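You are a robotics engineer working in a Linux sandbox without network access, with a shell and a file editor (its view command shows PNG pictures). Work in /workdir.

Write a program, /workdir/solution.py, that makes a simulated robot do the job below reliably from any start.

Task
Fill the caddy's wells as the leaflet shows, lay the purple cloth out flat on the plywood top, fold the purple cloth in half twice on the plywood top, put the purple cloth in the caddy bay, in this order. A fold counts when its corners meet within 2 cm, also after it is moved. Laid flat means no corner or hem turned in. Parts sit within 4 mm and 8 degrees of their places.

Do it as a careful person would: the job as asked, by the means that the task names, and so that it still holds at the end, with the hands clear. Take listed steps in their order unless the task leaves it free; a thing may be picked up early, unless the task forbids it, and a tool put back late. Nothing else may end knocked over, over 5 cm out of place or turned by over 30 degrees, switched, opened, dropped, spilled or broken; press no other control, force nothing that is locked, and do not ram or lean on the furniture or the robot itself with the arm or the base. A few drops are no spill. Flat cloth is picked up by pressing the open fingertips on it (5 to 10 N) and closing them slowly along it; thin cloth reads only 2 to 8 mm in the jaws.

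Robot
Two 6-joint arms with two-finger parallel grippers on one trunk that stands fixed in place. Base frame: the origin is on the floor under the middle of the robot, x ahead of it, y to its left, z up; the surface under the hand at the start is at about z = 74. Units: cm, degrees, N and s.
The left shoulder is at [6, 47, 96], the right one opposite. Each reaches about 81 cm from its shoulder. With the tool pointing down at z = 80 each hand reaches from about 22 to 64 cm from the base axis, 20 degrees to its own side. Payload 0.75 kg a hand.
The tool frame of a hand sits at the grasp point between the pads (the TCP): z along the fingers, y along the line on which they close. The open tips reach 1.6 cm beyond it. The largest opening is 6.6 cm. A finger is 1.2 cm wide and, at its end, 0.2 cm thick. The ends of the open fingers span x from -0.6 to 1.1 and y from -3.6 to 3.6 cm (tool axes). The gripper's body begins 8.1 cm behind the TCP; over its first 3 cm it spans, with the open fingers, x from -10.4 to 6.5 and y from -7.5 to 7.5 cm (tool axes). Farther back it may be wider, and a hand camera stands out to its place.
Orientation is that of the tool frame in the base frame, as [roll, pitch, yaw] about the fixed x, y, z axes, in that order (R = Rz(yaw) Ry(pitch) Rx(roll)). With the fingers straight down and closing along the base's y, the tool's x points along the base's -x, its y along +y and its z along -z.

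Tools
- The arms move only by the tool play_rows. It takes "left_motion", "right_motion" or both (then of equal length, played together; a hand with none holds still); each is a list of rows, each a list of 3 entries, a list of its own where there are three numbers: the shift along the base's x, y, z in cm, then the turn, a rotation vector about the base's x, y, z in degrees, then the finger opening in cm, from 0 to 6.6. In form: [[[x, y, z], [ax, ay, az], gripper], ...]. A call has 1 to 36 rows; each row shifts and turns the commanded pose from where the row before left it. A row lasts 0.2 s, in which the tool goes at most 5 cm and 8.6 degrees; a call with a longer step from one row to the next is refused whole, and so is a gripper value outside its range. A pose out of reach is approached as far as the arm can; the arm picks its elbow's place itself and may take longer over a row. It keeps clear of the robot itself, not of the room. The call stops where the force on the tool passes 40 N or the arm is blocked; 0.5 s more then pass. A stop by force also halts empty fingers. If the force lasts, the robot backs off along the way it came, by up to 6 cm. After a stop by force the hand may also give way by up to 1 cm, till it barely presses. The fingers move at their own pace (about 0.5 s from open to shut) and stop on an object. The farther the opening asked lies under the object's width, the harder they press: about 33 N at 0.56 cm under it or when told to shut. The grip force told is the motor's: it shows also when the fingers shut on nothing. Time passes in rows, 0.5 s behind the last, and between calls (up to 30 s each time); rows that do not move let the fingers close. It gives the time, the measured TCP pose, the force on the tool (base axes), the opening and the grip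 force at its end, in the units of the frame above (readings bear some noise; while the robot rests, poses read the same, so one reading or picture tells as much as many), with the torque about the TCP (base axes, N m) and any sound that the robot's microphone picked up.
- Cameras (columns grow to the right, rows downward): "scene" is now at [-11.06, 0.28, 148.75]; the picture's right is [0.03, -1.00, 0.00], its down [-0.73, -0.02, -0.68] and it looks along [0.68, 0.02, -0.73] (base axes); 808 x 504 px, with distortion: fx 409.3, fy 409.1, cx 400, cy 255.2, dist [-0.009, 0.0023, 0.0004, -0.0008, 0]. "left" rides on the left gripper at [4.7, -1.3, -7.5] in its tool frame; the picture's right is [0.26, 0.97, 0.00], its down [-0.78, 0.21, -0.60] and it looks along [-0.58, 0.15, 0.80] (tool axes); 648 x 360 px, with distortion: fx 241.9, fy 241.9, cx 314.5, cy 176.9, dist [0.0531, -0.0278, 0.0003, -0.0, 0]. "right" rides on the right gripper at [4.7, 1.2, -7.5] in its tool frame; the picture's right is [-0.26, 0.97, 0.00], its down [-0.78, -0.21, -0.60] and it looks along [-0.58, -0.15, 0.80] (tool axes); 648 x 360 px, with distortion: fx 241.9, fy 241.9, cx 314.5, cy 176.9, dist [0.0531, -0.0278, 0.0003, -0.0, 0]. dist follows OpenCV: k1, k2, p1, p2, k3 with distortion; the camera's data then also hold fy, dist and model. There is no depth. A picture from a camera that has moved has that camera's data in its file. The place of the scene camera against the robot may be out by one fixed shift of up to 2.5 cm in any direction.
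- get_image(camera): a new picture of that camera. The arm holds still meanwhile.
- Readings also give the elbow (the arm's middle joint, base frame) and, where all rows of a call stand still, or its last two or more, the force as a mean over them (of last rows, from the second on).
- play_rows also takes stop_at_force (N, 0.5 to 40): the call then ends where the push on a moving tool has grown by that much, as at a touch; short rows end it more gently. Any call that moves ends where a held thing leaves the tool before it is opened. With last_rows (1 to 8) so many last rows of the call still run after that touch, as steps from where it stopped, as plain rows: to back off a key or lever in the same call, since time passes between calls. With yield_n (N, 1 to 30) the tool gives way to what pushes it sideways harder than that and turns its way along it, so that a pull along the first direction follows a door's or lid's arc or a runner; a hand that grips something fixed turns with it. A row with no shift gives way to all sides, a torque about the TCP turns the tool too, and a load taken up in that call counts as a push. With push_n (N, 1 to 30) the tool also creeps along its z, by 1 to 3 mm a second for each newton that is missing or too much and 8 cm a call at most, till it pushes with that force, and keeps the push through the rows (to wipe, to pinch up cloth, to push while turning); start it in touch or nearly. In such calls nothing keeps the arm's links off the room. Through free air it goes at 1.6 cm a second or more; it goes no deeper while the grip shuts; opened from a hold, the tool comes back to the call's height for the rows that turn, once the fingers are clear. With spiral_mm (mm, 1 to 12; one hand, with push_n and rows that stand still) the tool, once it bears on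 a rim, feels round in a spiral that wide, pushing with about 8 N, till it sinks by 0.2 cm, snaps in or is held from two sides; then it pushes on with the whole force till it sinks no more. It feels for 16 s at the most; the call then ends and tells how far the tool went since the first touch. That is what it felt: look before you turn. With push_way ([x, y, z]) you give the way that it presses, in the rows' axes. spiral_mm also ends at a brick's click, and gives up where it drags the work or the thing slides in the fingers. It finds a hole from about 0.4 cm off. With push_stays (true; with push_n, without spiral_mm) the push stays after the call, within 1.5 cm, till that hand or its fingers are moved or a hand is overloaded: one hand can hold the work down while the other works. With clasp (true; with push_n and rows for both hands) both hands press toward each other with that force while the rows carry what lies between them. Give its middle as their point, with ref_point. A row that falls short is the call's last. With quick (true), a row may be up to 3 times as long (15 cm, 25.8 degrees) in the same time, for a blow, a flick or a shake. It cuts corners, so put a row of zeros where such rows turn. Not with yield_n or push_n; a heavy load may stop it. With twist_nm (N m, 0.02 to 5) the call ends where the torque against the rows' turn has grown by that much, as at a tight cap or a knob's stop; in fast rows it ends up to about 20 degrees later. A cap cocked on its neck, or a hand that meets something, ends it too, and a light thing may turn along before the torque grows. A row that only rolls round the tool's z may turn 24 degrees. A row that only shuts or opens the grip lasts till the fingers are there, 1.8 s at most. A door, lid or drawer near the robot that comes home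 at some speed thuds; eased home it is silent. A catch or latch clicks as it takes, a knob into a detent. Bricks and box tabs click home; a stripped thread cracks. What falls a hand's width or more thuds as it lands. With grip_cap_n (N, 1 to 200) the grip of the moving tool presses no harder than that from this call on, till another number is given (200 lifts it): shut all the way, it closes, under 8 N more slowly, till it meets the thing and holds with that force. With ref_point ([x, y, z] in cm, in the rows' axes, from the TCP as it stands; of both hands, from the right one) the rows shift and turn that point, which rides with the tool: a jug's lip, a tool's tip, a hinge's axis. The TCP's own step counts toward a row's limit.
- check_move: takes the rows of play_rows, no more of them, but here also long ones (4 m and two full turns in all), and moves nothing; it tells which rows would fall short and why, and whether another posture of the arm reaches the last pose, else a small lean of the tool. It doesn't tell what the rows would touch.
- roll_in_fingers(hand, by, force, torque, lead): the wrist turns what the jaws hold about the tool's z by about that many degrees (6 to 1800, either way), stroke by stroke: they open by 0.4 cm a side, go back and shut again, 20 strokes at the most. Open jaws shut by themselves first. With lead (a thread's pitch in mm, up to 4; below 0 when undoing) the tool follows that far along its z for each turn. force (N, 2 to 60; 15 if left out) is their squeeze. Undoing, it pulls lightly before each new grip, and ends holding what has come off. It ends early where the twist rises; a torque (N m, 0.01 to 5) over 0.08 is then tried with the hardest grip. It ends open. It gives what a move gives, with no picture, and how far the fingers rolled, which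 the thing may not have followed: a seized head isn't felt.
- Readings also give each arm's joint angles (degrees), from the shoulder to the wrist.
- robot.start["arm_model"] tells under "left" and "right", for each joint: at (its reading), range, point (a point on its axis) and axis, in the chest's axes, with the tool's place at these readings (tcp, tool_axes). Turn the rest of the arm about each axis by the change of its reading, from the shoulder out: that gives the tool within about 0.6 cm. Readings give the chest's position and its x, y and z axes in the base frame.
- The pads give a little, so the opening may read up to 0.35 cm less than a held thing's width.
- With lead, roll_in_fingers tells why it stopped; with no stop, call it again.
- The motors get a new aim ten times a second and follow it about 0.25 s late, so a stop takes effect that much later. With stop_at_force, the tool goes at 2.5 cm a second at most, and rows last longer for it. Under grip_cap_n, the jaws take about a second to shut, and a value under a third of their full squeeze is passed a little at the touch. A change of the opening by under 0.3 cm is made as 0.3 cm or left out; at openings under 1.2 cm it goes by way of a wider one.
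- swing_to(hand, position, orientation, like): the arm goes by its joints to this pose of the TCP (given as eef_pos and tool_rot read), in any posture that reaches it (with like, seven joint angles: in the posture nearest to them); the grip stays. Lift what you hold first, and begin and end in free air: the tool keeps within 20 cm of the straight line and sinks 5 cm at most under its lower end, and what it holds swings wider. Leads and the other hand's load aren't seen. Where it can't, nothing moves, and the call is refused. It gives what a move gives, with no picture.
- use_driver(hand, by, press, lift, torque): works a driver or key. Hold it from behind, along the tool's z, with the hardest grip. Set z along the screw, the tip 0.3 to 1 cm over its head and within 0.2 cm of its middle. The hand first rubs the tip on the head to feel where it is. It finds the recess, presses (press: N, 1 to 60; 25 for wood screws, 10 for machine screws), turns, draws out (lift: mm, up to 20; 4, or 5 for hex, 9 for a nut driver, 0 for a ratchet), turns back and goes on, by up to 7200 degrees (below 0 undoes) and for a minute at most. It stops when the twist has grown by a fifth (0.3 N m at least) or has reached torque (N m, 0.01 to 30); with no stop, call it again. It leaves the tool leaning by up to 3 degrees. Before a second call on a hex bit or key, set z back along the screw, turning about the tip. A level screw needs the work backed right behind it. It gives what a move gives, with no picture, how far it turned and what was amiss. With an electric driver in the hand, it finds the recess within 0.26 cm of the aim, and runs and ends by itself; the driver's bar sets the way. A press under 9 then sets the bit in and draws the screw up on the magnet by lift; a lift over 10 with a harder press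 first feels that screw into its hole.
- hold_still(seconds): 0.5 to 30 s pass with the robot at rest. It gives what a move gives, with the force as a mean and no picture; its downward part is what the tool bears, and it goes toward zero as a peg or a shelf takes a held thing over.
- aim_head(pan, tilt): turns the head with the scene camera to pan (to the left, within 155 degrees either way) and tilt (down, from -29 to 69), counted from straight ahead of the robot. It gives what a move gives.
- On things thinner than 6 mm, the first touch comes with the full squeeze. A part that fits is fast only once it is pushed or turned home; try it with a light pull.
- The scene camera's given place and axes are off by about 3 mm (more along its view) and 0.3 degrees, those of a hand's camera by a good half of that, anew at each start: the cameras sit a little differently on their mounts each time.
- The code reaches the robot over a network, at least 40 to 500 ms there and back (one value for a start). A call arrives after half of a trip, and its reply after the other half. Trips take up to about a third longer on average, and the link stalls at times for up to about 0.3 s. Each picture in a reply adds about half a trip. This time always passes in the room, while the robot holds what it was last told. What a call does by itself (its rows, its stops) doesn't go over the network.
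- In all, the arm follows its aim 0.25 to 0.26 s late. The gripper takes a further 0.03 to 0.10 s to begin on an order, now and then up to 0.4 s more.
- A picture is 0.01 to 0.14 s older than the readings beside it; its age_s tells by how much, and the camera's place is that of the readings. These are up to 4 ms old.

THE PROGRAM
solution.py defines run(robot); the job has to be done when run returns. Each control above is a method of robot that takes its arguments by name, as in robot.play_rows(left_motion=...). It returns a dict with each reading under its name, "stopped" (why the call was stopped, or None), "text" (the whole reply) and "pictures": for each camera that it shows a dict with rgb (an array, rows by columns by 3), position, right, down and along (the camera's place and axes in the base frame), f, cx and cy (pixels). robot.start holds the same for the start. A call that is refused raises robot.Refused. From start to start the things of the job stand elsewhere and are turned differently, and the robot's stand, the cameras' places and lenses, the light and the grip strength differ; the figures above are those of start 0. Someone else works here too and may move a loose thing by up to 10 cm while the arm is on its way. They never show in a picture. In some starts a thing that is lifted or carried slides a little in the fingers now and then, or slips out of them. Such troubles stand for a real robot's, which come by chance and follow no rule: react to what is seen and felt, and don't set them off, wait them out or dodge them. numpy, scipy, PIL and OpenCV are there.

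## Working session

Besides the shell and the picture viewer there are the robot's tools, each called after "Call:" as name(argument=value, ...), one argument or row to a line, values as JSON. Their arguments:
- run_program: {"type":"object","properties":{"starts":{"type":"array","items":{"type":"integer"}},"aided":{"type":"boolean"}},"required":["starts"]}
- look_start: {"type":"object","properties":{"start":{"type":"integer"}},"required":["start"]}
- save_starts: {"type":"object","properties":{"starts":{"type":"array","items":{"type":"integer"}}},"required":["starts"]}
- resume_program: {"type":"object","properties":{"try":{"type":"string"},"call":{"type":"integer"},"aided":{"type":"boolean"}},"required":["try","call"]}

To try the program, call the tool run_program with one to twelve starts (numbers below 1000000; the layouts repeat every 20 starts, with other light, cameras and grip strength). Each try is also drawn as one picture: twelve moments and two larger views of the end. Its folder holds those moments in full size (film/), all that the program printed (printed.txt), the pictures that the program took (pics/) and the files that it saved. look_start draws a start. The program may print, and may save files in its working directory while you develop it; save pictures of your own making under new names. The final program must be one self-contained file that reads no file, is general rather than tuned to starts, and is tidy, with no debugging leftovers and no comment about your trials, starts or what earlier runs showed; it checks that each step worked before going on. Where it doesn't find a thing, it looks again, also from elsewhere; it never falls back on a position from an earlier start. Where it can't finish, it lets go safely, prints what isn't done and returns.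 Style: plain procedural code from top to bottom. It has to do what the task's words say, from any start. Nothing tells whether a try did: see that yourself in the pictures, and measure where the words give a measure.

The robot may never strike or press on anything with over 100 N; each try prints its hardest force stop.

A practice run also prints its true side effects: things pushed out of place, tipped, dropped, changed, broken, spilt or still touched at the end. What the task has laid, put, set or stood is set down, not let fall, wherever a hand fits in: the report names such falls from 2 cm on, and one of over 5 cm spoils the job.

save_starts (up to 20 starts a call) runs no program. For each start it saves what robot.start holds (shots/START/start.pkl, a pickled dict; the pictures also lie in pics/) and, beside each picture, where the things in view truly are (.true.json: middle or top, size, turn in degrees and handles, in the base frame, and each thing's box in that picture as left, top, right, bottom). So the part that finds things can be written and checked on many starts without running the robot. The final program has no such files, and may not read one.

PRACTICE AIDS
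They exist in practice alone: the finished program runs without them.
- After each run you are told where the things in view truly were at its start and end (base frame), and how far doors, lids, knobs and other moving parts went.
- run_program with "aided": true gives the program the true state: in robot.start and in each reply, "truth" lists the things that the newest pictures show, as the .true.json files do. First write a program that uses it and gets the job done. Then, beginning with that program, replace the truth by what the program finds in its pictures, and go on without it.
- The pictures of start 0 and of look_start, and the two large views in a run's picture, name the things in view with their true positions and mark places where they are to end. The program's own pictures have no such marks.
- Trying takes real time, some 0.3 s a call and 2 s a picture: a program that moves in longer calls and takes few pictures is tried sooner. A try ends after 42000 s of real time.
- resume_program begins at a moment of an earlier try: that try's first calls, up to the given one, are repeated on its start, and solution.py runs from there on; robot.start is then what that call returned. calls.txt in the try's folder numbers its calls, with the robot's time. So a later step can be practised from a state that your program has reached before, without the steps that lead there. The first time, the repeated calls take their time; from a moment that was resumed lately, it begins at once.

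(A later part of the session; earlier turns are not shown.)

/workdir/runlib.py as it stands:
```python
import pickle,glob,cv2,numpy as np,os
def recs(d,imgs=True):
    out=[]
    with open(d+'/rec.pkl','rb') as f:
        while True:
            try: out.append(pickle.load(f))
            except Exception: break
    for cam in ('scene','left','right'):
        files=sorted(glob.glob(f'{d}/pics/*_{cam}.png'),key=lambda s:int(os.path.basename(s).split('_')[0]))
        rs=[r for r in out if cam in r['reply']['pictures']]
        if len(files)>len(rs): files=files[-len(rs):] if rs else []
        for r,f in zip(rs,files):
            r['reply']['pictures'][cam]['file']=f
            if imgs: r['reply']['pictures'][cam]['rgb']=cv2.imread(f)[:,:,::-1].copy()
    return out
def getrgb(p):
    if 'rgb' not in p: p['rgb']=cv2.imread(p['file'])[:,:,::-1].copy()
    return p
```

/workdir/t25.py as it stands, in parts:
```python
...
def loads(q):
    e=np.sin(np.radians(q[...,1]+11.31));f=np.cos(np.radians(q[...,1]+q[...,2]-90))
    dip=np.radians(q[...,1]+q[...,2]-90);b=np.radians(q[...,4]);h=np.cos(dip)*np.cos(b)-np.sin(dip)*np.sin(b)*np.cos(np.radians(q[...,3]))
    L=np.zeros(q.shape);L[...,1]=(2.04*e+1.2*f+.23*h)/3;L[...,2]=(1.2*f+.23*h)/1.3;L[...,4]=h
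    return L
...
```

```bash
cd /workdir && cat t86.py; for r in 041_start115 044_start140 045_start155 045_start158 044_start145 045_start154 045_start161 045_start162; do echo $r $(grep "FLAPS open\|GAPS fold1\|STRIP" runs/$r/log.txt | cut -c1-28 | tr '\n' ' '); done
```

```text
# t86.py scale cols cam run:rec,... : whole pictures (last picture of that camera at or before the record)
import sys,cv2,numpy as np
from runlib import *
ims=[];sc=float(sys.argv[1]);cols=int(sys.argv[2]);cam=sys.argv[3]
for a in sys.argv[4:]:
    d,ks=a.split(':'); R=recs('runs/'+d,False)
    for k in map(int,ks.split(',')):
        while cam not in R[k]['reply']['pictures']: k-=1
        im=cv2.imread(R[k]['reply']['pictures'][cam]['file'])
        im=cv2.resize(im,None,fx=sc,fy=sc,interpolation=cv2.INTER_CUBIC); im=np.clip(im*(190/np.percentile(im.mean(2),90)),0,255).astype(np.uint8)
        cv2.putText(im,'%s %d'%(d[-3:],k),(3,14),0,.5,(0,255,255),1); ims.append(im)
ims+=[np.zeros_like(ims[0])]*(-len(ims)%cols)
cv2.imwrite('tmp/a.png',np.vstack([np.hstack(ims[i:i+cols]) for i in range(0,len(ims),cols)]))
041_start115 [358 751 913] GAPS fold1 [29 [360 756 917] STRIP (array([ [373 783 997] FLAPS open lef [421 878 1422] FLAPS open le
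044_start140 [298 554 666] GAPS fold1 [1. [300 558 670] STRIP (array([ [326 613 768] FLAPS open lef [367 689 970] FLAPS open lef
045_start155 [419 896 1097] GAPS fold1 [0 [421 901 1100] STRIP (array( [434 928 1135] FLAPS open le [475 1010 1310] FLAPS open l
045_start158 [252 466 542] GAPS fold1 [28 [254 470 545] STRIP (array([ [273 510 598] FLAPS open lef [315 590 791] FLAPS open lef
044_start145 [406 812 1051] GAPS fold1 [2 [408 816 1054] STRIP (array( [421 842 1103] FLAPS open le [462 922 1299] FLAPS open le
045_start154 [554 1248 1526] GAPS fold1 [ [556 1252 1529] STRIP (array [569 1279 1560] FLAPS open l [611 1364 1721] FLAPS open l
045_start161 [304 628 775] GAPS fold1 [0. [306 632 778] STRIP (array([ [319 658 810] FLAPS open lef [367 754 1017] FLAPS open le
045_start162 [319 606 749] GAPS fold1 [29 [321 609 751] STRIP (array([ [334 633 790] FLAPS open lef [382 720 1001] FLAPS open le
```

```bash
cd /workdir && python3 t86.py 1 3 left 041_start115:360,373,421 044_start140:300,326,367 045_start158:254,273,315 045_start161:306,319,367
```

```text
(no output)
```

View /workdir/tmp/a.png

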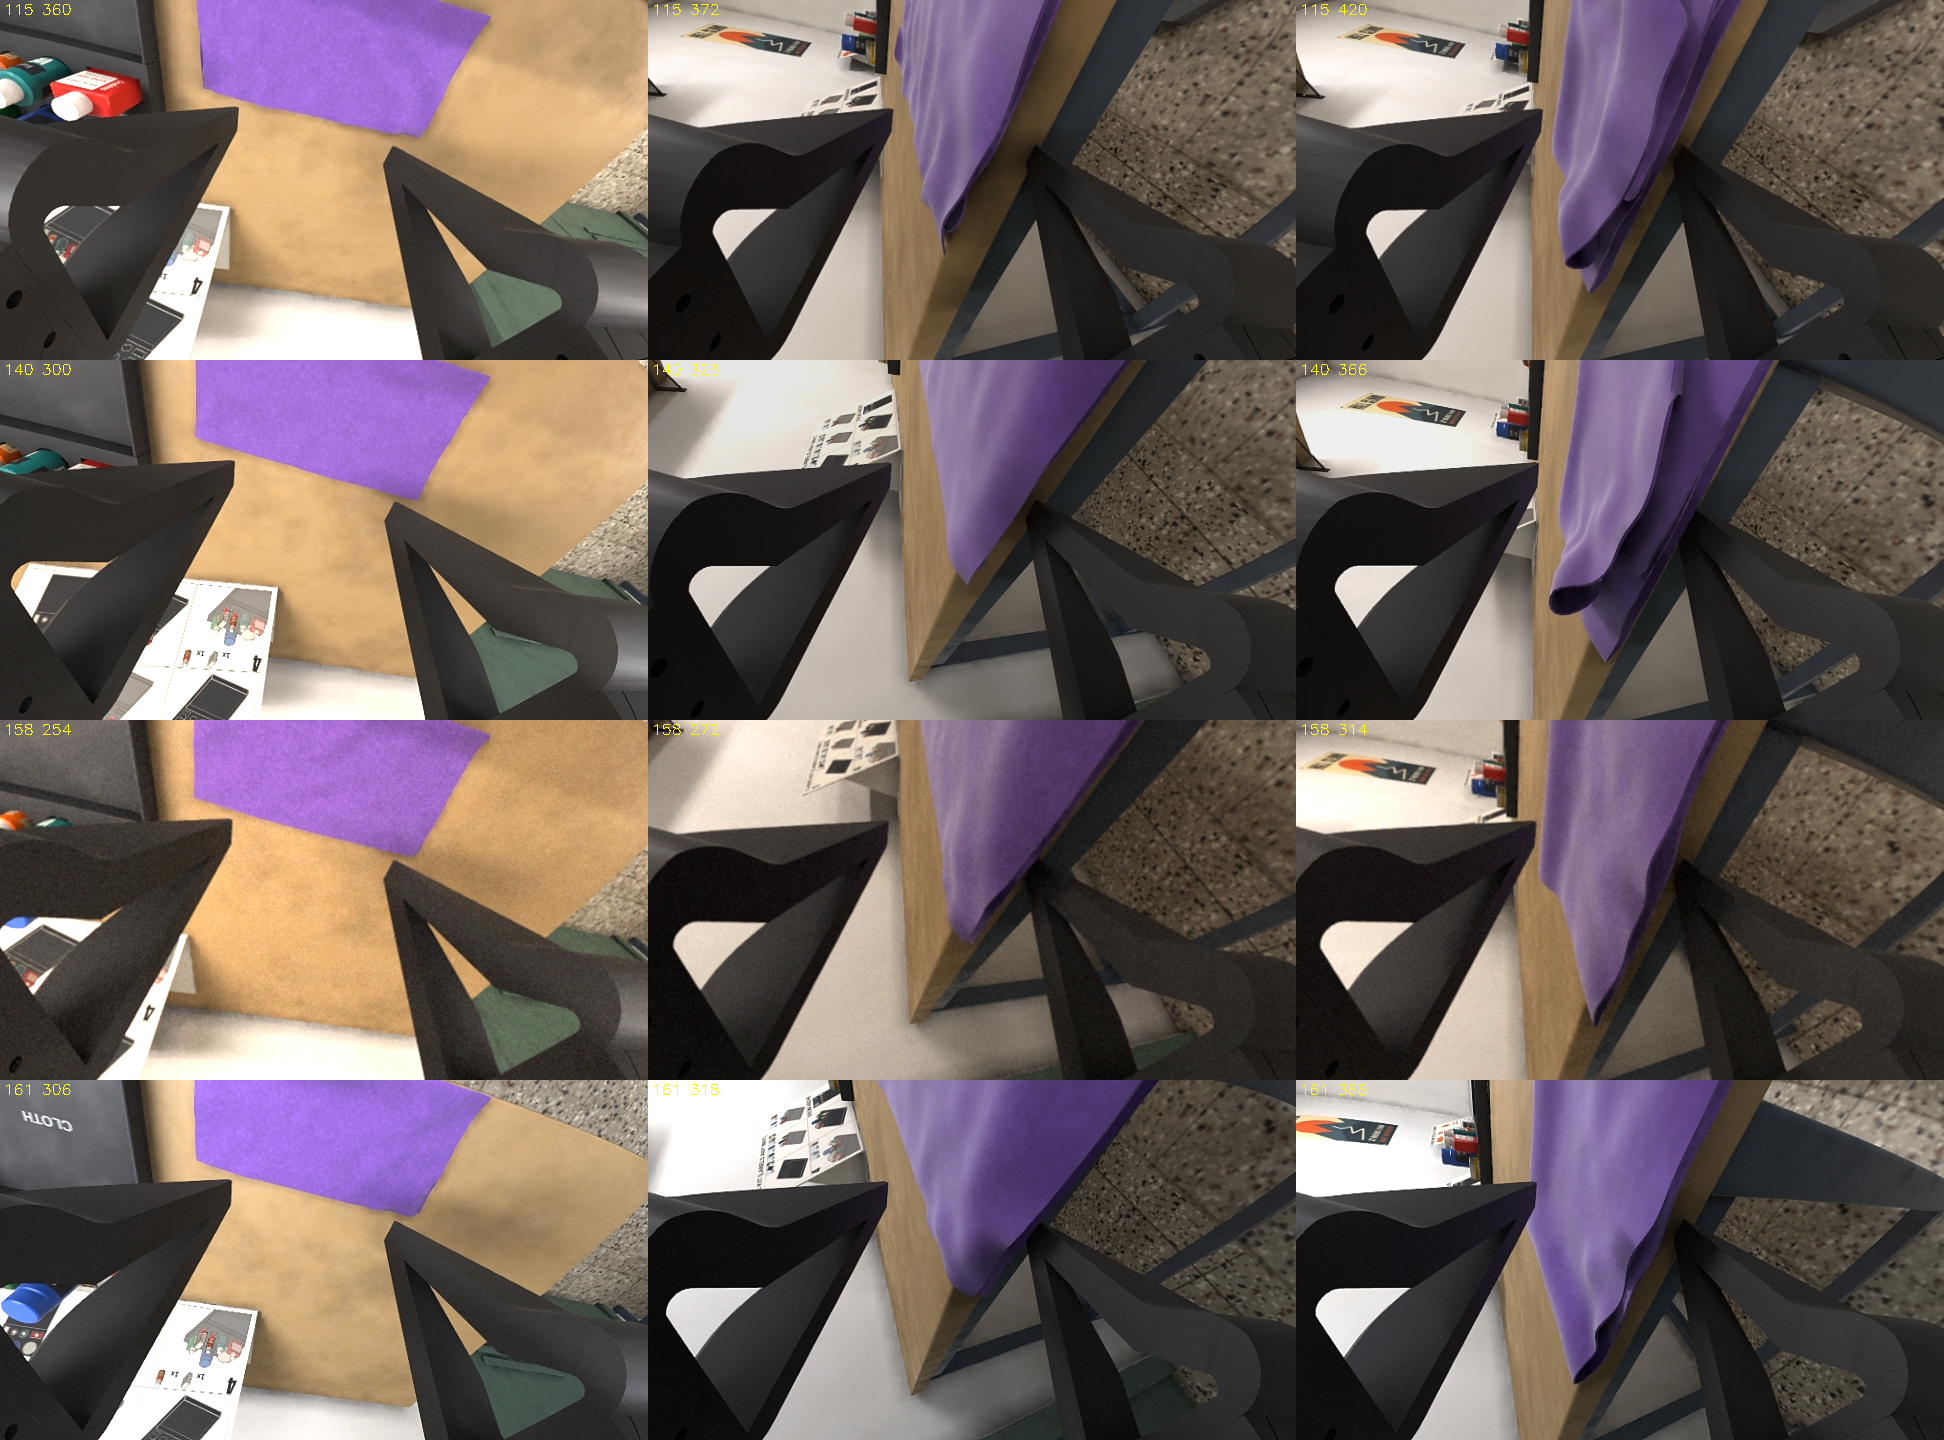

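```bash
cd /workdir && for r in 041_start101 045_start157 044_start149 045_start163 045_start159 045_start160; do echo == $r; grep -A400 "GAPS fold1" runs/$r/log.txt | grep "FLAPS\|GAPS\|DRIFT\|overhang\|easiest\|grip" | cut -c1-190 | sed 's/^\[\([0-9]*\) [0-9]* [0-9]*\] /\1 /; s/ left tip / /; s/FLAPS //; s/GAPS //' | grep -v "^[0-9]* open\|^[0-9]* end"; done
```

```text
== 041_start101
348 fold1 [0.7, 0.4, 29.8, 29.4, 30.1, 29.1] [[45.1, 36.0, 74.2], [45.3, 35.3, 74.3], [45.5, 5.9, 74.3], [45.5, 6.2, 74.1]] top 75.4
357 overhang 1.91 -0.6 seen 1.96
357 shoved [0.6, 0.4, 29.7, 29.4, 30.0, 29.1] [[47.5, 67.3, 74.2], [47.7, 66.7, 74.3], [47.2, 37.3, 74.3], [47.1, 37.6, 74.1]] top 75.3
357 easiest 3.5 (3.5, 70, 20)
366 shut [41.4, 66.1, 74.6] hold 0.23 A[6.0, 0.9, 0.1] B[6.3, 0.2, 0.2] C[6.0, -28.8, 0.2] D[5.9, -28.5, 0.0] top 75.3
369 DRIFT [0.0, -0.0]
369 arc 2 [41.3, 52.5, 85.2] hold 0.23 A[6.0, -0.9, 11.9] B[3.8, -3.2, 8.6] C[6.0, -15.2, 0.2] D[5.9, -14.9, 0.0] top 86.3
373 laid 2 [41.1, 38.6, 75.6] hold 0.23 A[5.8, -1.3, 1.7] B[4.8, 1.0, 0.3] C[6.0, -1.2, 0.1] D[5.9, -0.9, 0.0] top 76.5
377 fold2 [2.2, 0.3, 0.4, 2.7, 0.6, 2.4] [[47.2, 37.9, 74.4], [45.9, 39.7, 74.4], [47.2, 37.3, 74.2], [47.1, 37.6, 74.1]] top 76.0
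377 easiest 6.0 (5.999875998750406, 0, 0)
384 turned [2.0, 0.3, 0.9, 2.7, 1.1, 2.5] [[46.2, 57.5, 74.4], [45.1, 55.8, 74.4], [47.3, 57.4, 74.2], [47.0, 57.4, 74.1]] top 75.8
391 turned [2.0, 0.5, 0.9, 2.8, 1.2, 2.4] [[33.0, 60.9, 74.4], [34.7, 59.8, 74.4], [33.1, 62.1, 74.3], [33.2, 61.7, 74.1]] top 75.7
398 overhang 1.66 0.07 seen 1.73
398 shoved [2.1, 0.4, 1.0, 2.7, 1.1, 2.5] [[33.1, 66.9, 74.2], [34.6, 65.5, 74.4], [33.4, 67.9, 73.8], [33.4, 67.6, 73.6]] top 75.7
405 overhang 2.17 -0.48 seen 2.18
405 shoved [2.0, 0.4, 0.9, 2.6, 1.0, 2.4] [[33.7, 67.7, 74.1], [35.1, 66.3, 74.5], [34.0, 68.4, 73.5], [34.0, 68.0, 73.3]] top 75.6
405 easiest 3.0 (3.0, 65, 0)
414 shut [39.2, 66.8, 74.6] hold 0.39 A[-5.5, 1.4, 0.6] B[-4.0, -0.0, 0.4] C[-5.0, 2.2, 0.1] D[-4.8, 1.9, -0.2] top 75.8
414 grip [-1.8, 5.7] [-1.76, 5.68] 0 0
419 hung 3 [42.6, -15.8, 92.0] hold 0.35 A[-5.5, 2.2, 18.0] B[-3.9, 1.3, 16.3] C[-4.1, 3.4, 15.9] D[-3.1, 3.3, 15.2] top 93.6
422 landed 3 [43.1, -10.8, 85.1] hold 0.35 A[-5.2, 2.4, 11.3] B[-3.4, 2.1, 9.8] C[-3.7, 4.0, 10.3] D[-3.6, 3.9, 9.8] top 86.7
425 laid 3 [42.8, -3.8, 75.7] hold 0.39 A[-5.2, 1.8, 1.8] B[-4.2, 1.0, 1.2] C[-4.9, 3.0, 1.7] D[-4.6, 2.8, 0.9] top 77.4
429 bay [1.6, 0.3, 1.3, 2.1, 1.5, 1.9] [[37.0, -1.8, 75.3], [38.3, -2.6, 74.9], [37.6, -0.6, 74.6], [37.6, -0.9, 74.5]] top 76.2
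== 045_start157
541 fold1 [0.3, 0.7, 29.8, 29.5, 29.7, 29.6] [[44.7, 33.5, 74.1], [44.9, 33.3, 74.1], [44.8, 3.8, 74.7], [44.5, 3.7, 74.1]] top 75.6
550 overhang 1.71 -1.95 seen 1.9
550 shoved [0.2, 0.7, 29.7, 29.5, 29.6, 29.6] [[46.5, 65.4, 73.9], [46.7, 65.3, 73.9], [45.9, 35.8, 74.7], [45.6, 35.7, 74.1]] top 75.4
550 easiest 3.5 (3.5, 70, 20)
560 shut [42.5, 64.6, 74.4] hold 0.31 A[4.1, 1.0, -0.1] B[4.2, 0.8, 0.0] C[4.4, -28.7, 0.6] D[4.1, -28.8, 0.0] top 75.5
563 DRIFT [0.04, 0.03]
563 arc 2 [42.1, 50.9, 85.1] hold 0.29 A[3.6, 1.4, 12.4] B[3.3, 0.3, 10.8] C[4.4, -14.9, 0.6] D[4.1, -15.0, 0.0] top 86.5
567 laid 2 [41.8, 36.9, 75.5] hold 0.29 A[3.9, -0.6, 3.4] B[3.2, -0.1, 2.6] C[4.1, -1.7, 0.6] D[3.9, -1.7, 0.0] top 77.5
571 fold2 [1.4, 0.5, 3.1, 2.4, 2.6, 2.7] [[45.5, 35.4, 77.2], [44.8, 36.3, 76.4], [45.8, 35.1, 74.6], [45.6, 35.1, 74.1]] top 77.2
571 easiest 6.0 (5.999909319891141, 0, 0)
578 turned [1.3, 0.5, 3.1, 2.5, 2.7, 2.7] [[43.5, 53.9, 77.2], [42.8, 53.1, 76.4], [43.9, 54.2, 74.5], [44.0, 54.0, 74.1]] top 77.2
585 turned [1.2, 0.5, 3.2, 2.3, 2.8, 2.6] [[31.9, 59.0, 77.2], [32.6, 58.5, 76.4], [31.7, 59.5, 74.5], [31.9, 59.6, 74.1]] top 77.2
592 overhang 2.2 -0.65 seen 2.17
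592 shoved [1.2, 0.5, 3.7, 2.7, 3.2, 3.1] [[33.5, 65.3, 76.9], [34.1, 64.6, 76.2], [33.4, 65.4, 73.7], [33.5, 65.3, 73.2]] top 76.9
592 easiest 3.0 (3.0, 65, 0)
602 shut [39.3, 64.7, 74.8] hold 0.4 A[-5.5, 0.6, 3.1] B[-4.8, 0.0, 2.4] C[-5.6, 1.2, 0.2] D[-5.3, 1.2, -0.4] top 77.2
602 grip [-1.8, 5.87] [-1.66, 5.8] 0 0
607 hung 3 [43.1, -18.2, 92.2] hold 0.38 A[-5.5, 1.2, 19.5] B[-4.4, 0.1, 18.8] C[-4.5, 2.4, 17.5] D[-2.6, 2.8, 15.6] top 93.7
610 landed 3 [43.4, -13.1, 85.3] hold 0.38 A[-5.5, 1.3, 12.3] B[-4.7, 0.1, 11.2] C[-4.3, 2.8, 10.8] D[-2.7, 3.4, 9.8] top 86.8
613 laid 3 [43.1, -6.1, 75.8] hold 0.38 A[-5.1, -0.2, 4.1] B[-4.2, -0.6, 3.1] C[-4.7, 2.2, 1.7] D[-4.4, 2.4, 1.1] top 78.2
617 bay [1.4, 0.4, 3.4, 2.9, 3.1, 3.0] [[38.0, -4.8, 77.6], [38.8, -5.5, 76.7], [38.0, -3.5, 74.8], [38.2, -3.5, 74.5]] top 77.6
== 044_start149
276 fold1 [0.8, 0.8, 29.6, 29.7, 30.0, 29.3] [[42.5, 41.3, 74.5], [41.8, 41.0, 74.2], [42.3, 11.3, 74.1], [42.5, 11.7, 74.8]] top 75.4
285 overhang 2.02 0.12 seen 1.68
285 shoved [1.0, 0.8, 29.5, 29.5, 29.9, 29.1] [[43.4, 72.6, 73.9], [42.7, 72.2, 73.3], [43.1, 42.7, 74.1], [43.3, 43.1, 74.8]] top 75.4
285 easiest 5.0 (5.0, 65, 20)
294 shut [39.0, 70.8, 74.6] hold 0.26 A[4.4, 1.9, 0.9] B[3.7, 1.6, 0.5] C[4.0, -28.0, 0.0] D[4.2, -27.6, 0.7] top 75.4
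297 DRIFT [-0.0, 0.0]
297 arc 2 [39.1, 57.5, 84.8] hold 0.26 A[4.5, -0.1, 12.2] B[3.8, 0.4, 12.1] C[3.9, -14.7, 0.0] D[4.1, -14.3, 0.8] top 86.3
301 laid 2 [39.1, 44.2, 75.7] hold 0.26 A[4.4, -1.7, 2.0] B[3.8, -1.2, 2.5] C[4.0, -1.5, 0.0] D[4.3, -1.1, 0.7] top 77.0
305 fold2 [0.8, 0.5, 0.9, 0.6, 0.6, 0.9] [[43.3, 42.2, 74.3], [42.7, 42.7, 74.6], [43.1, 42.7, 74.1], [43.4, 43.1, 74.3]] top 76.8
305 easiest 3.0 (2.999990568116231, 0, 0)
312 turned [1.3, 0.5, 0.7, 1.1, 0.5, 0.8] [[44.2, 62.4, 74.3], [43.0, 62.0, 74.7], [43.9, 62.1, 74.1], [43.5, 62.4, 74.3]] top 76.3
319 turned [1.5, 0.6, 0.5, 1.5, 0.5, 1.1] [[28.6, 67.7, 74.3], [28.7, 66.3, 74.8], [29.0, 67.6, 74.1], [28.6, 67.2, 74.2]] top 76.2
326 overhang 2.97 -0.28 seen 2.21
326 shoved [1.6, 0.9, 0.4, 2.0, 0.8, 1.3] [[29.2, 72.8, 73.0], [29.2, 71.8, 74.3], [29.5, 72.4, 72.4], [29.2, 72.5, 73.2]] top 76.2
333 overhang 2.13 0.1 seen 1.9
333 shoved [1.4, 1.0, 0.4, 2.0, 1.0, 1.1] [[28.9, 72.3, 74.0], [29.0, 71.1, 74.8], [29.3, 72.1, 73.1], [29.0, 71.9, 74.0]] top 76.1
333 easiest 4.5 (4.5, 60, 0)
343 shut [34.9, 70.4, 74.6] hold 0.46 A[-5.8, 2.5, 0.5] B[-5.9, 1.1, 0.9] C[-5.2, 2.5, -0.2] D[-5.7, 2.2, 0.4] top 76.4
343 grip [-1.8, 5.69] [-1.73, 5.62] 0 0
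348 hung 3 [39.3, -12.1, 92.2] hold 0.45 A[-5.3, 3.1, 18.7] B[-5.3, 2.3, 18.1] C[-4.2, 3.7, 18.7] D[-5.1, 2.9, 18.3] top 94.0
351 landed 3 [39.2, -7.1, 84.9] hold 0.45 A[-4.9, 3.3, 11.8] B[-5.2, 2.3, 10.9] C[-4.2, 3.6, 11.0] D[-4.9, 3.1, 11.2] top 86.9
354 laid 3 [39.3, 0.0, 76.1] hold 0.45 A[-5.4, 3.0, 2.2] B[-5.5, 1.7, 1.8] C[-4.1, 3.8, 1.1] D[-4.6, 3.3, 1.8] top 77.7
358 bay [1.5, 0.4, 0.6, 2.2, 1.0, 2.0] [[33.8, 3.3, 74.7], [33.6, 1.9, 75.1], [34.6, 3.8, 74.5], [34.2, 3.7, 74.6]] top 77.1
== 045_start163
279 fold1 [29.8, 29.8, 0.4, 0.7, 29.9, 29.7] [[41.4, 8.9, 74.1], [41.6, 38.7, 74.1], [42.1, 38.8, 74.6], [41.7, 9.0, 74.4]] top 75.4
288 overhang 1.79 -1.32 seen 2.28
288 shoved [29.7, 29.7, 0.4, 1.1, 29.9, 29.5] [[41.1, 39.7, 74.1], [41.8, 69.4, 73.8], [42.5, 69.6, 74.6], [41.3, 39.9, 74.4]] top 75.4
288 easiest 4.0 (4.0, 65, 10)
297 shut [36.9, 69.0, 74.5] hold 0.23 A[4.9, -29.1, 0.0] B[4.9, 0.7, -0.3] C[5.6, 0.8, 0.7] D[5.2, -29.0, 0.3] top 75.4
300 DRIFT [-0.0, -0.01]
300 arc 2 [36.8, 54.9, 85.6] hold 0.23 A[4.7, -15.0, 0.0] B[4.9, -0.1, 12.3] C[5.4, -0.5, 12.7] D[5.0, -14.9, 0.3] top 86.8
304 laid 2 [36.4, 40.4, 75.6] hold 0.23 A[4.7, -0.6, 0.0] B[4.8, -1.0, 1.5] C[5.3, -1.8, 0.8] D[5.0, -0.6, 0.2] top 76.6
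308 fold2 [1.1, 1.3, 0.3, 1.0, 1.4, 0.9] [[41.1, 39.7, 74.1], [41.4, 39.3, 75.1], [41.6, 38.5, 74.5], [41.3, 39.8, 74.3]] top 76.0
308 easiest 1.8 (1.7999707205446764, 0, 0)
315 turned [1.3, 1.3, 0.3, 1.4, 1.3, 1.1] [[38.2, 57.9, 74.1], [38.2, 58.5, 75.3], [39.2, 58.7, 74.4], [38.1, 58.1, 74.3]] top 76.1
322 turned [1.3, 1.2, 0.2, 1.3, 1.2, 1.1] [[26.9, 63.3, 74.1], [26.3, 63.3, 75.2], [26.1, 64.2, 74.3], [26.7, 63.2, 74.2]] top 76.1
329 overhang 1.92 0.1 seen 1.73
329 shoved [1.3, 1.2, 0.2, 1.3, 1.2, 1.1] [[28.0, 69.1, 74.1], [27.4, 69.2, 75.2], [27.4, 70.1, 74.3], [27.8, 69.0, 74.2]] top 76.1
329 easiest 4.5 (4.5, 60, 0)
338 shut [33.3, 69.1, 74.7] hold 0.42 A[-5.0, 0.7, 0.0] B[-5.6, 0.7, 1.3] C[-5.6, 1.8, 0.7] D[-5.2, 0.6, 0.2] top 76.1
338 grip [-1.8, 5.96] [-1.83, 6.17] 0 0
343 hung 3 [28.5, -13.3, 92.8] hold 0.39 A[-4.4, 2.3, 18.9] B[-5.3, 1.3, 19.4] C[-5.1, 2.7, 19.8] D[-4.7, 2.1, 18.9] top 94.4
346 landed 3 [28.8, -8.3, 85.6] hold 0.39 A[-4.2, 2.6, 11.6] B[-5.1, 1.8, 12.0] C[-5.0, 2.8, 12.6] D[-4.5, 2.4, 11.6] top 87.3
349 laid 3 [28.8, -1.4, 76.1] hold 0.39 A[-3.1, 3.2, 1.2] B[-5.0, 1.8, 1.6] C[-5.0, 3.0, 1.7] D[-3.2, 2.9, 1.3] top 77.6
353 bay [2.5, 1.3, 0.3, 1.3, 1.5, 2.1] [[24.7, 1.9, 74.5], [23.2, 0.2, 75.5], [23.3, 1.4, 74.9], [24.5, 1.7, 74.7]] top 76.1
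== 045_start159
238 fold1 [29.6, 29.6, 0.5, 0.5, 29.8, 29.4] [[41.8, 40.3, 74.1], [41.7, 10.7, 74.1], [42.1, 10.5, 74.3], [42.2, 40.1, 74.3]] top 75.4
247 overhang 1.73 -1.38 seen 2.27
247 shoved [29.5, 29.5, 0.5, 0.5, 29.6, 29.4] [[43.0, 69.9, 74.1], [42.6, 40.4, 74.1], [43.0, 40.3, 74.3], [43.4, 69.8, 74.3]] top 75.3
247 easiest 5.0 (5.0, 65, 20)
256 shut [38.6, 68.5, 74.4] hold 0.24 A[4.7, 1.1, 0.0] B[4.7, -28.1, 0.0] C[5.1, -28.1, 0.2] D[5.1, 1.0, 0.2] top 75.3
259 DRIFT [0.01, -0.05]
259 arc 2 [38.2, 55.0, 85.1] hold 0.21 A[4.7, 0.7, 12.1] B[4.7, -14.5, 0.0] C[5.1, -14.6, 0.2] D[5.2, 0.4, 11.7] top 86.2
263 laid 2 [38.0, 41.0, 75.6] hold 0.21 A[4.8, -0.7, 2.2] B[4.6, -0.6, 0.0] C[4.9, -0.8, 0.2] D[5.1, -1.1, 1.2] top 76.3
267 fold2 [1.4, 0.7, 0.8, 0.4, 1.1, 1.0] [[42.9, 40.0, 75.4], [42.6, 40.3, 74.1], [42.9, 40.2, 74.3], [43.3, 39.8, 74.7]] top 75.8
267 easiest 3.0 (2.9998148353123844, 0, 0)
274 turned [1.3, 0.7, 0.7, 0.4, 1.0, 1.0] [[40.0, 58.8, 75.3], [40.0, 58.2, 74.1], [40.1, 58.5, 74.3], [40.3, 59.0, 74.7]] top 75.8
281 turned [1.2, 0.6, 0.6, 0.4, 0.9, 1.0] [[28.0, 64.1, 75.1], [28.6, 64.2, 74.1], [28.3, 64.3, 74.3], [27.8, 64.4, 74.6]] top 75.7
288 overhang 1.79 0.12 seen 1.75
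288 shoved [1.3, 0.6, 0.6, 0.4, 1.0, 1.0] [[29.2, 70.0, 75.1], [29.9, 69.9, 74.0], [29.6, 70.0, 74.2], [29.1, 70.2, 74.5]] top 75.7
295 overhang 2.45 0.63 seen 2.25
295 shoved [2.0, 0.6, 0.8, 0.9, 1.2, 1.5] [[29.1, 70.6, 74.9], [29.9, 70.2, 73.1], [29.5, 70.6, 73.8], [29.0, 70.8, 74.1]] top 75.8
295 easiest 4.5 (4.5, 60, 0)
304 shut [35.2, 69.1, 74.7] hold 0.39 A[-5.9, 1.7, 1.8] B[-4.8, 1.9, -0.3] C[-5.3, 2.1, 0.3] D[-5.8, 2.2, 1.1] top 76.0
304 grip [-1.8, 5.85] [-1.54, 5.45] 0 0
309 hung 3 [39.2, -13.7, 92.0] hold 0.36 A[-5.5, 0.5, 19.9] B[-2.5, 3.5, 17.0] C[-4.6, 2.7, 18.3] D[-5.4, 2.1, 19.1] top 94.0
312 landed 3 [39.4, -8.8, 84.8] hold 0.36 A[-5.6, 0.8, 12.2] B[-2.5, 3.6, 10.9] C[-4.7, 2.3, 11.9] D[-5.3, 2.0, 12.1] top 87.0
315 laid 3 [39.5, -1.9, 76.3] hold 0.36 A[-5.6, 1.4, 3.4] B[-3.9, 2.8, 1.4] C[-4.7, 2.7, 2.2] D[-5.4, 2.4, 2.7] top 78.0
319 bay [1.8, 0.7, 0.9, 0.5, 1.5, 1.1] [[33.8, 0.4, 75.8], [34.7, 1.2, 74.5], [34.3, 1.3, 74.7], [33.9, 1.0, 75.2]] top 76.0
== 045_start160
583 fold1 [0.7, 0.6, 29.8, 29.1, 29.7, 29.2] [[41.5, 3.5, 74.1], [41.3, 4.1, 74.3], [42.0, 33.2, 74.6], [41.6, 33.3, 74.1]] top 75.2
592 overhang 1.89 -3.69 seen 1.13
592 shoved [0.6, 1.1, 29.4, 29.2, 29.7, 28.9] [[40.6, 36.3, 74.1], [40.4, 36.8, 74.3], [42.4, 65.9, 74.1], [42.0, 65.6, 73.1]] top 75.1
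592 easiest 2.0 (2.0, 75, 20)
602 shut [37.1, 65.1, 74.3] hold 0.28 A[5.3, -28.5, 0.0] B[5.1, -28.0, 0.2] C[5.2, 1.3, 0.8] D[4.5, 1.1, -0.6] top 75.1
605 DRIFT [-0.0, 0.0]
605 arc 2 [36.1, 51.7, 85.2] hold 0.28 A[5.5, -15.1, 0.0] B[5.2, -14.6, 0.2] C[5.2, -0.7, 12.0] D[4.5, 1.0, 12.3] top 86.4
609 laid 2 [35.2, 37.5, 75.3] hold 0.3 A[5.3, -1.3, 0.0] B[5.2, -0.8, 0.2] C[5.1, -1.2, 1.3] D[4.6, -0.8, 2.1] top 76.6
613 fold2 [0.5, 1.1, 1.7, 0.6, 0.6, 1.6] [[40.5, 35.8, 74.1], [40.7, 36.2, 74.3], [40.4, 35.8, 74.7], [39.8, 36.1, 75.6]] top 76.7
613 easiest 3.6 (3.5999241536632014, 0, 0)
620 turned [0.5, 1.0, 1.5, 0.6, 0.5, 1.5] [[39.3, 55.8, 74.1], [38.9, 56.0, 74.2], [39.2, 55.7, 74.6], [39.1, 55.2, 75.5]] top 76.7
627 turned [0.4, 1.0, 1.6, 0.5, 0.5, 1.5] [[26.3, 60.7, 74.1], [26.2, 60.3, 74.2], [26.4, 60.6, 74.6], [26.9, 60.4, 75.5]] top 76.8
634 overhang 2.79 0.26 seen 2.64
634 shoved [0.7, 1.5, 2.5, 0.7, 1.2, 1.9] [[28.1, 66.5, 72.7], [27.9, 66.4, 73.4], [28.1, 66.9, 73.8], [28.5, 66.8, 75.2]] top 76.8
641 overhang 2.16 0.15 seen 2.09
641 shoved [0.6, 1.1, 2.1, 0.7, 1.1, 1.7] [[27.9, 66.1, 73.2], [27.7, 65.9, 73.7], [27.9, 66.3, 74.3], [28.3, 66.1, 75.3]] top 76.8
641 easiest 1.41 (0.0, 75, 0)
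650 shut [33.1, 64.6, 74.5] hold 0.39 A[-5.3, 1.9, -0.5] B[-5.4, 1.5, -0.2] C[-5.2, 1.9, 0.5] D[-4.8, 1.5, 1.8] top 76.8
650 grip [-1.8, 5.65] [-1.87, 5.55] 0 0
655 hung 3 [32.6, -17.7, 91.9] hold 0.39 A[-3.0, 4.5, 18.2] B[-4.0, 3.0, 17.4] C[-4.9, 1.6, 19.2] D[-4.6, -0.6, 19.6] top 93.8
658 landed 3 [33.1, -13.0, 84.8] hold 0.39 A[-3.7, 4.0, 11.2] B[-3.6, 3.3, 10.7] C[-4.8, 1.5, 11.9] D[-4.4, -1.1, 12.4] top 86.7
661 laid 3 [33.2, -5.8, 76.3] hold 0.39 A[-4.5, 3.1, 1.5] B[-4.6, 2.5, 1.4] C[-4.9, 1.9, 2.6] D[-4.8, 0.4, 3.5] top 77.6
665 bay [0.5, 1.0, 1.9, 0.7, 1.0, 1.7] [[28.2, -2.6, 74.5], [27.9, -3.0, 74.5], [28.1, -3.4, 75.1], [28.5, -4.1, 75.7]] top 77.1
```

```bash
cd /workdir && cat exp_u1.py; grep -n "def edge_in_hand" -A22 src/*.py; grep -h "CURLING" runs/045_start15[457]/log.txt runs/045_start160/log.txt runs/044_start14[03]/log.txt | cut -c1-200; python3 - <<'EOF'
import re,base64,pickle
for f in ('resA','res'):
    s=open('/workdir/tmp/%s.py'%f).read()
    j=pickle.loads(base64.b64decode(re.search(r"_JOBS = '(.*)'",s).group(1)))
    print(f,list(j))
EOF
```

```text
DEV_LIMIT = 2000
from_t71 = None


def _state(job, tag):
    c = _corners(job)
    note('STATE', tag, 'sides', np.linalg.norm(c - np.roll(c, -1, 0), axis=1).round(1), 'diag', np.linalg.norm(c[:2, :2] - c[2:, :2], axis=1).round(1), 'z', (c[:, 2] - 74.1).round(1))


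def run(robot):
    global DEV_LIMIT
    robot = _Spy(robot)
    first = robot.hold_still(seconds=0.5)
    job = resumed(robot)
    take_readings(job, first)
    for hand in HANDS:
        forget_command(job, hand)
    job['v'] = dict(lean=10, gap=0.5)
    DEV_LIMIT = job['time'] + 330
    outline = look_at_cloth(job)
    _state(job, 'before')
    dress_corner(job, outline, 90, True)
    look_at_cloth(job)
    _state(job, 'after')
    flat = lay_flat(job, folding_place(job))
    if flat:
        fold_twice(job, *flat)
src/clothsee.py:136:def edge_in_hand(job, cam, x, covered):
src/clothsee.py-137-    """The y of the top's left edge at x, as this picture shows it to both sides of the cloth, which may cover so much of each."""
src/clothsee.py-138-    expected, offsets = left_edge(job, x), np.arange(-3, 3.01, 0.1)
src/clothsee.py-139-    places = lattice(x + np.r_[-13:-covered:0.3, covered:16:0.3], expected + offsets, [job["table"]])
src/clothsee.py-140-    pixels = project(cam, places).reshape(-1, len(offsets), 2)
src/clothsee.py-141-    pixels = pixels[visible(cam, pixels).all(1)]
src/clothsee.py-142-    if len(pixels) < 8:
src/clothsee.py-143-        note("edge unseen")
src/clothsee.py-144-        return expected
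src/clothsee.py-145-    woodiness = np.median(sample(tints(cam, 0), pixels) @ unit(WOOD_TINT), 0)
src/clothsee.py-146-    fall = -ndimage.gaussian_filter1d(woodiness, 2, order=1)[10:-10]
src/clothsee.py-147-    note("edge", offsets[10 + np.argmax(fall)], fall.max(), len(pixels))
src/clothsee.py-148-    return expected + offsets[10 + np.argmax(fall)] * (fall.max() > 0.012)
[359 780 980] CURLING outer [50.88, 0.85, -0.86] force [11.0, 10.5, 2.5] corner [-0.34, 1.22, -4.3] edge err -0.22
[361 784 987] CURLING outer [50.95, 0.43, -1.91] force [10.0, 9.2, 8.0] corner [-0.51, 0.32, -1.7] edge err -0.22
[366 759 911] CURLING outer [47.85, 0.77, -0.37] force [9.9, 8.0, 2.6] corner [-0.18, -0.16, -0.4] edge err 0.26
[368 762 918] CURLING outer [47.59, -0.39, -1.43] force [11.7, 5.0, -8.3] corner [0.69, -0.26, -0.1] edge err 0.26
[493 1218 1684] CURLING outer [55.6, 0.95, -0.48] force [15.2, 9.9, 1.2] corner [-1.06, -0.5, -3.5] edge err 0.3
[495 1222 1691] CURLING outer [55.84, 0.33, -1.56] force [1.2, 1.9, 7.3] corner [-0.99, -0.2, -1.3] edge err 0.3
[482 1108 1503] CURLING outer [46.83, 0.68, -0.87] force [10.0, 7.9, 1.5] corner [0.64, 0.33, -4.6] edge err -0.23
[484 1111 1509] CURLING outer [46.96, 0.33, -1.88] force [8.4, 8.0, 7.9] corner [-0.59, 0.33, -1.8] edge err -0.23
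[252 452 517] CURLING outer [44.07, 0.57, -0.78] force [8.4, 8.0, 2.0] corner [-2.02, 0.45, -4.4] edge err -0.25
[254 455 523] CURLING outer [44.02, 0.33, -1.82] force [7.6, 9.3, 5.1] corner [-2.66, 0.35, -2.8] edge err -0.25
[303 523 606] CURLING outer [45.06, 0.85, -0.5] force [9.2, 9.7, 1.7] corner [0.24, 0.28, -5.3] edge err 0.52
[305 526 613] CURLING outer [45.03, 0.24, -1.59] force [5.0, 7.1, 6.7] corner [-0.24, -0.32, -2.0] edge err 0.52
resA [424.7, 729.9, 750.3, 495.8, 1079.4, 1185.8]
res [863.6]
```

```bash
cd /workdir && for r in 041_start107 041_start115 044_start145 045_start158 045_start154; do echo == $r; grep -B70 "FLAPS gathered 1 left" runs/$r/log.txt | grep "corner\|   true\|FAULT\|SEE\|SURVEY\|hem \|slid\|place" | tail -24 | cut -c1-200 | sed 's/^\[\([0-9]*\) [0-9]* [0-9]*\] /\1 /'; done
```

```text
== 041_start107
365 slid [0.28, -0.2, 0.38]
368 SEE 0.96 41.55 2 open 0.99 top 75.0 [[25.1, 54.1, 74.1], [38.7, 28.5, 74.4], [64.7, 41.6, 74.5], [50.5, 67.6, 74.1]] sides [28.8, 29.0, 29.1, 29.6]
370 corner [51.17, 67.33] -108.23 short 0.35 view 90.0 True
370    true D off 0.73 high 0.0 [-0.69, 0.24]
372 corner [24.35, 53.71] -16.32 short 0.51 view -90.0 True
372    true A off 0.81 high 0.0 [0.73, 0.36]
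374 corner [38.84, 28.14] 73.03 short 0.5 view -90.0 True
374    true B off 0.37 high 0.3 [-0.16, 0.33]
374 FAULT None [np.float64(74.0), np.float64(164.0), np.float64(254.0)]
374 place [12.89, 25.04] 29.0 233.26 15.07 9
377 slid [1.06, -0.32, 0.34]
380 SEE 0.91 40.88 0 open 0.99 top 74.9 [[17.9, 42.7, 74.1], [21.6, 13.6, 74.3], [50.5, 17.0, 74.5], [46.5, 46.2, 74.1]] sides [28.8, 29.3, 29.1, 29.5]
382 corner [50.47, 17.4] 143.7 short 0.07 view 90.0 True
382    true C off 0.42 high 0.4 [0.01, -0.42]
382 FAULT None [np.float64(53.0), np.float64(143.0), np.float64(233.0), np.float64(323.0)]
382 place [1.95, 6.86] 8.0 230.03 15.07 11
385 slid [0.74, 0.04, 0.27]
388 SEE 0.88 39.62 0 open 0.98 top 74.9 [[18.9, 37.7, 74.1], [18.8, 8.6, 74.3], [47.9, 8.1, 74.5], [47.5, 37.5, 74.1]] sides [28.6, 29.1, 29.1, 29.4]
388 FAULT None [np.float64(46.0), np.float64(136.0), np.float64(316.0), np.float64(226.0)]
388 place [1.1, -0.1] 1.0 21.63 15.07 13
390 hem right -14.65 15.13 [-14.44, -14.92] width 29.78
392 hem left -14.74 15.17 [15.3, 15.07] width 29.91
392 SPOT right [33.47, 9.7] to corners [31.55, 14.74, 14.5, 31.1]
392 SPOT left [32.98, 36.75] to corners [14.13, 31.55, 32.32, 14.52]
== 041_start115
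305 slid [1.09, -0.74, 0.68]
308 SEE 0.95 0 -1 open 0.96 top 75.2 [[61.7, 30.8, 74.1], [36.6, 16.0, 74.1], [21.4, 40.5, 74.1], [42.7, 49.1, 74.3]] sides [26.4, 29.1, 28.8, 23.0]
311 slid [0.47, -1.12, 0.54]
314 SEE 0.92 0 -1 open 0.93 top 75.6 [[67.9, 43.2, 74.1], [50.9, 19.9, 74.1], [26.9, 35.3, 74.1], [43.1, 51.3, 74.5]] sides [26.1, 28.8, 28.5, 22.8]
325 slid [0.59, 0.42, 0.44]
328 SEE 0.97 41.27 2 open 1.0 top 75.3 [[68.6, 35.0, 74.1], [49.6, 13.1, 74.1], [27.4, 31.1, 74.1], [45.6, 53.4, 74.1]] sides [29.5, 29.0, 28.6, 28.8]
330 corner [46.2, 53.99] -82.94 short 0.46 view 45.0 True
330    true D off 0.81 high 0.0 [-0.56, -0.58]
332 corner [69.05, 34.79] -175.32 short 0.14 view 90.0 True
332    true A off 0.46 high 0.0 [-0.4, 0.21]
334 corner [27.4, 31.37] 5.81 short 0.35 view 60.0 True
334    true C off 0.27 high 0.0 [0.04, -0.26]
336 corner [51.22, 12.71] 98.85 short 0.88 view -75.0 True
336    true B off 1.63 high 0.0 [-1.58, 0.39]
336 FAULT None [np.float64(96.0), np.float64(6.0), np.float64(186.0), np.float64(276.0)]
336 place [10.18, 18.28] -39.0 235.29 5.29 9
339 slid [0.47, -0.1, 0.37]
342 SEE 0.96 41.17 0 open 0.97 top 75.2 [[54.3, 28.2, 74.1], [52.0, -0.4, 74.1], [23.8, 0.1, 74.1], [25.0, 28.9, 74.1]] sides [29.3, 28.7, 28.2, 28.8]
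342 FAULT None [np.float64(133.0), np.float64(43.0), np.float64(223.0), np.float64(313.0)]
342 place [1.14, -0.54] -2.0 5.46 5.29 11
344 hem right -14.79 14.33 [-14.76, -14.63] width 29.12
346 hem left -14.8 15.08 [15.02, 14.99] width 29.88
346 SPOT right [38.49, 0.8] to corners [31.66, 13.61, 14.66, 31.15]
346 SPOT left [39.81, 28.07] to corners [14.53, 30.98, 32.2, 14.79]
== 044_start145
365 corner [58.82, 19.42] 158.87 short 0.16 view 90.0 True
365    true C off 0.13 high 0.0 [-0.12, -0.05]
367 corner [31.46, 7.48] 69.05 short 0.36 view 90.0 True
367    true B off 0.21 high 0.0 [-0.06, 0.2]
367 FAULT None [np.float64(68.0), np.float64(338.0), np.float64(248.0)]
367 place [8.44, 5.26] 23.0 233.41 13.61 9
370 slid [0.28, -0.3, 0.24]
373 SEE 0.98 41.6 0 open 1.0 top 75.1 [[25.2, 43.4, 74.9], [31.9, 14.9, 74.1], [60.5, 21.2, 74.1], [54.0, 49.9, 74.6]] sides [29.5, 29.3, 29.3, 29.4]
375 corner [25.15, 42.65] -29.69 short 0.26 view -60.0 True
375    true A off 0.72 high 0.8 [0.05, 0.72]
375 FAULT None [np.float64(57.0), np.float64(327.0), np.float64(237.0), np.float64(147.0)]
375 place [12.17, 10.65] 12.0 227.68 13.61 11
378 slid [0.86, -0.11, 0.22]
381 SEE 0.96 41.78 0 open 1.0 top 75.2 [[19.9, 35.6, 74.9], [21.5, 6.4, 74.1], [51.1, 8.0, 74.1], [49.1, 37.3, 74.6]] sides [29.3, 29.3, 29.6, 29.4]
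381 FAULT None [np.float64(48.0), np.float64(138.0), np.float64(318.0), np.float64(228.0)]
381 place [4.5, 0.05] 3.0 46.77 13.61 13
384 slid [0.44, -0.61, 0.32]
387 SEE 0.92 40.25 0 open 0.99 top 75.2 [[19.7, 40.5, 74.9], [20.6, 11.3, 74.1], [49.0, 11.2, 74.1], [49.3, 40.3, 74.3]] sides [29.6, 29.2, 28.4, 29.1]
387 FAULT None [np.float64(134.0), np.float64(44.0), np.float64(224.0), np.float64(314.0)]
387 place [3.53, 4.34] -1.0 20.19 13.61 15
390 hem right -13.91 14.82 [-14.85, -14.83] width 28.72
392 hem left -15.25 15.03 [15.05, 15.06] width 30.28
392 SPOT right [34.7, 13.01] to corners [31.29, 14.21, 14.41, 30.92]
392 SPOT left [34.61, 39.94] to corners [14.92, 31.91, 32.17, 14.69]
== 045_start158
200 SEE 0.55 36.13 0 open 0.51 top 78.7 [[42.7, 52.3, 74.1], [32.2, 49.8, 74.9], [41.6, 42.5, 74.3], [67.5, 51.6, 75.3]] sides [24.8, 10.8, 11.9, 27.5]
203 slid [0.39, -0.02, 0.21]
206 SEE 0.78 38.15 0 open 0.77 top 77.2 [[41.0, 26.0, 74.1], [28.8, 30.8, 74.7], [35.3, 2.7, 74.3], [62.5, 12.6, 74.4]] sides [25.3, 13.1, 28.8, 28.9]
209 slid [0.4, -0.61, 0.1]
212 SEE 0.8 38.78 0 open 0.78 top 76.5 [[53.0, 50.1, 74.1], [38.2, 49.1, 74.7], [57.3, 27.5, 74.3], [77.2, 47.9, 74.5]] sides [24.3, 14.8, 28.8, 28.5]
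215 slid [0.21, -0.11, 0.31]
218 SEE 0.96 41.19 1 open 0.97 top 75.5 [[26.5, 34.0, 74.1], [23.2, 6.3, 74.6], [52.1, 1.7, 74.3], [55.5, 30.4, 74.3]] sides [29.2, 27.9, 29.3, 28.9]
220 corner [26.19, 33.8] -50.55 short 0.15 view -60.0 True
220    true A off 0.31 high 0.0 [0.26, 0.17]
222 corner [55.25, 30.44] -143.48 short 0.02 view 60.0 True
222    true D off 0.22 high 0.2 [0.21, -0.07]
224 corner [24.71, 4.87] 41.41 short 0.84 view -90.0 True
224    true B off 2.09 high 0.5 [-1.55, 1.4]
224 FAULT None [np.float64(128.0), np.float64(38.0), np.float64(218.0)]
224 place [1.1, -0.32] -7.0 30.27 7.36 9
227 slid [0.48, -1.03, 0.2]
230 SEE 0.97 41.06 0 open 0.99 top 74.9 [[25.1, 34.2, 74.1], [25.1, 5.1, 74.7], [54.4, 4.8, 74.3], [54.3, 34.3, 74.1]] sides [29.2, 29.1, 29.3, 29.5]
230 FAULT None [np.float64(45.0), np.float64(135.0), np.float64(225.0)]
230 place [1.41, 1.24] 0.0 10.7 7.36 11
234 SURVEY [104.13, 97.5, 92.8, 87.26] [29.6, 29.64]
237 hem right -14.7 15.04 [-14.75, -14.69] width 29.74
239 hem left -14.84 14.86 [14.73, 14.84] width 29.7
239 SPOT right [39.72, 6.31] to corners [31.48, 14.72, 14.72, 31.51]
239 SPOT left [39.56, 33.17] to corners [14.54, 31.63, 32.02, 14.73]
== 045_start154
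494 place [2.06, 1.92] 1.0 89.95 22.76 19
497 slid [0.62, -0.05, 0.34]
500 SEE 0.98 41.34 0 open 1.0 top 75.0 [[56.5, 11.5, 74.1], [27.1, 11.2, 74.1], [26.6, 40.7, 74.1], [55.7, 41.1, 74.1]] sides [29.6, 29.4, 29.5, 29.1]
500 FAULT None [np.float64(46.0), np.float64(136.0), np.float64(226.0)]
500 place [0.52, 0.41] 1.0 27.57 22.76 21
504 SURVEY [120.82, 99.1, 101.83, 101.59] [29.76, 29.78]
507 slid [0.31, 0.09, 0.08]
510 SEE 0.98 0 -1 open 1.0 top 75.1 [[56.5, 8.2, 74.1], [28.5, 16.7, 74.1], [37.0, 45.1, 74.1], [64.6, 36.5, 74.1]] sides [29.4, 29.3, 29.6, 28.9]
513 slid [0.14, -0.42, 0.05]
516 SEE 0.96 0 -1 open 0.97 top 75.2 [[48.5, 24.1, 74.1], [35.0, 49.9, 74.1], [60.0, 64.1, 74.1], [73.7, 39.1, 74.1]] sides [29.3, 29.1, 28.8, 28.5]
519 slid [1.43, 0.06, 0.28]
522 SEE 0.95 0 -1 open 0.97 top 75.1 [[27.8, 11.1, 74.1], [26.3, 40.0, 74.1], [55.2, 42.6, 74.1], [56.9, 14.0, 74.1]] sides [29.2, 28.9, 29.0, 28.7]
524 SEE 0.95 41.48 0 open 0.97 top 75.1 [[27.8, 11.1, 74.1], [26.3, 40.0, 74.1], [55.2, 42.6, 74.1], [56.9, 14.0, 74.1]] sides [29.2, 28.9, 29.0, 28.7]
524 FAULT None [np.float64(49.0), np.float64(139.0), np.float64(229.0)]
524 place [0.57, 1.02] 4.0 45.52 22.76 21
527 slid [1.1, -0.22, 0.3]
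530 SEE 0.96 41.6 0 open 0.97 top 75.1 [[26.3, 11.2, 74.1], [26.2, 40.2, 74.1], [55.1, 41.4, 74.1], [55.7, 12.8, 74.1]] sides [29.4, 29.0, 28.9, 28.6]
530 FAULT None [np.float64(47.0), np.float64(137.0), np.float64(227.0)]
530 place [-0.2, 0.45] 2.0 29.48 22.76 23
534 SURVEY [100.6, 104.65, 99.19, 125.87] [29.33, 29.88]
537 hem right -14.95 14.94 [-14.71, -14.64] width 29.89
539 hem left -14.68 14.72 [14.71, 14.67] width 29.4
539 SPOT right [41.39, 13.58] to corners [15.24, 30.64, 31.04, 14.37]
539 SPOT left [40.5, 39.83] to corners [31.93, 14.26, 14.73, 31.02]
```

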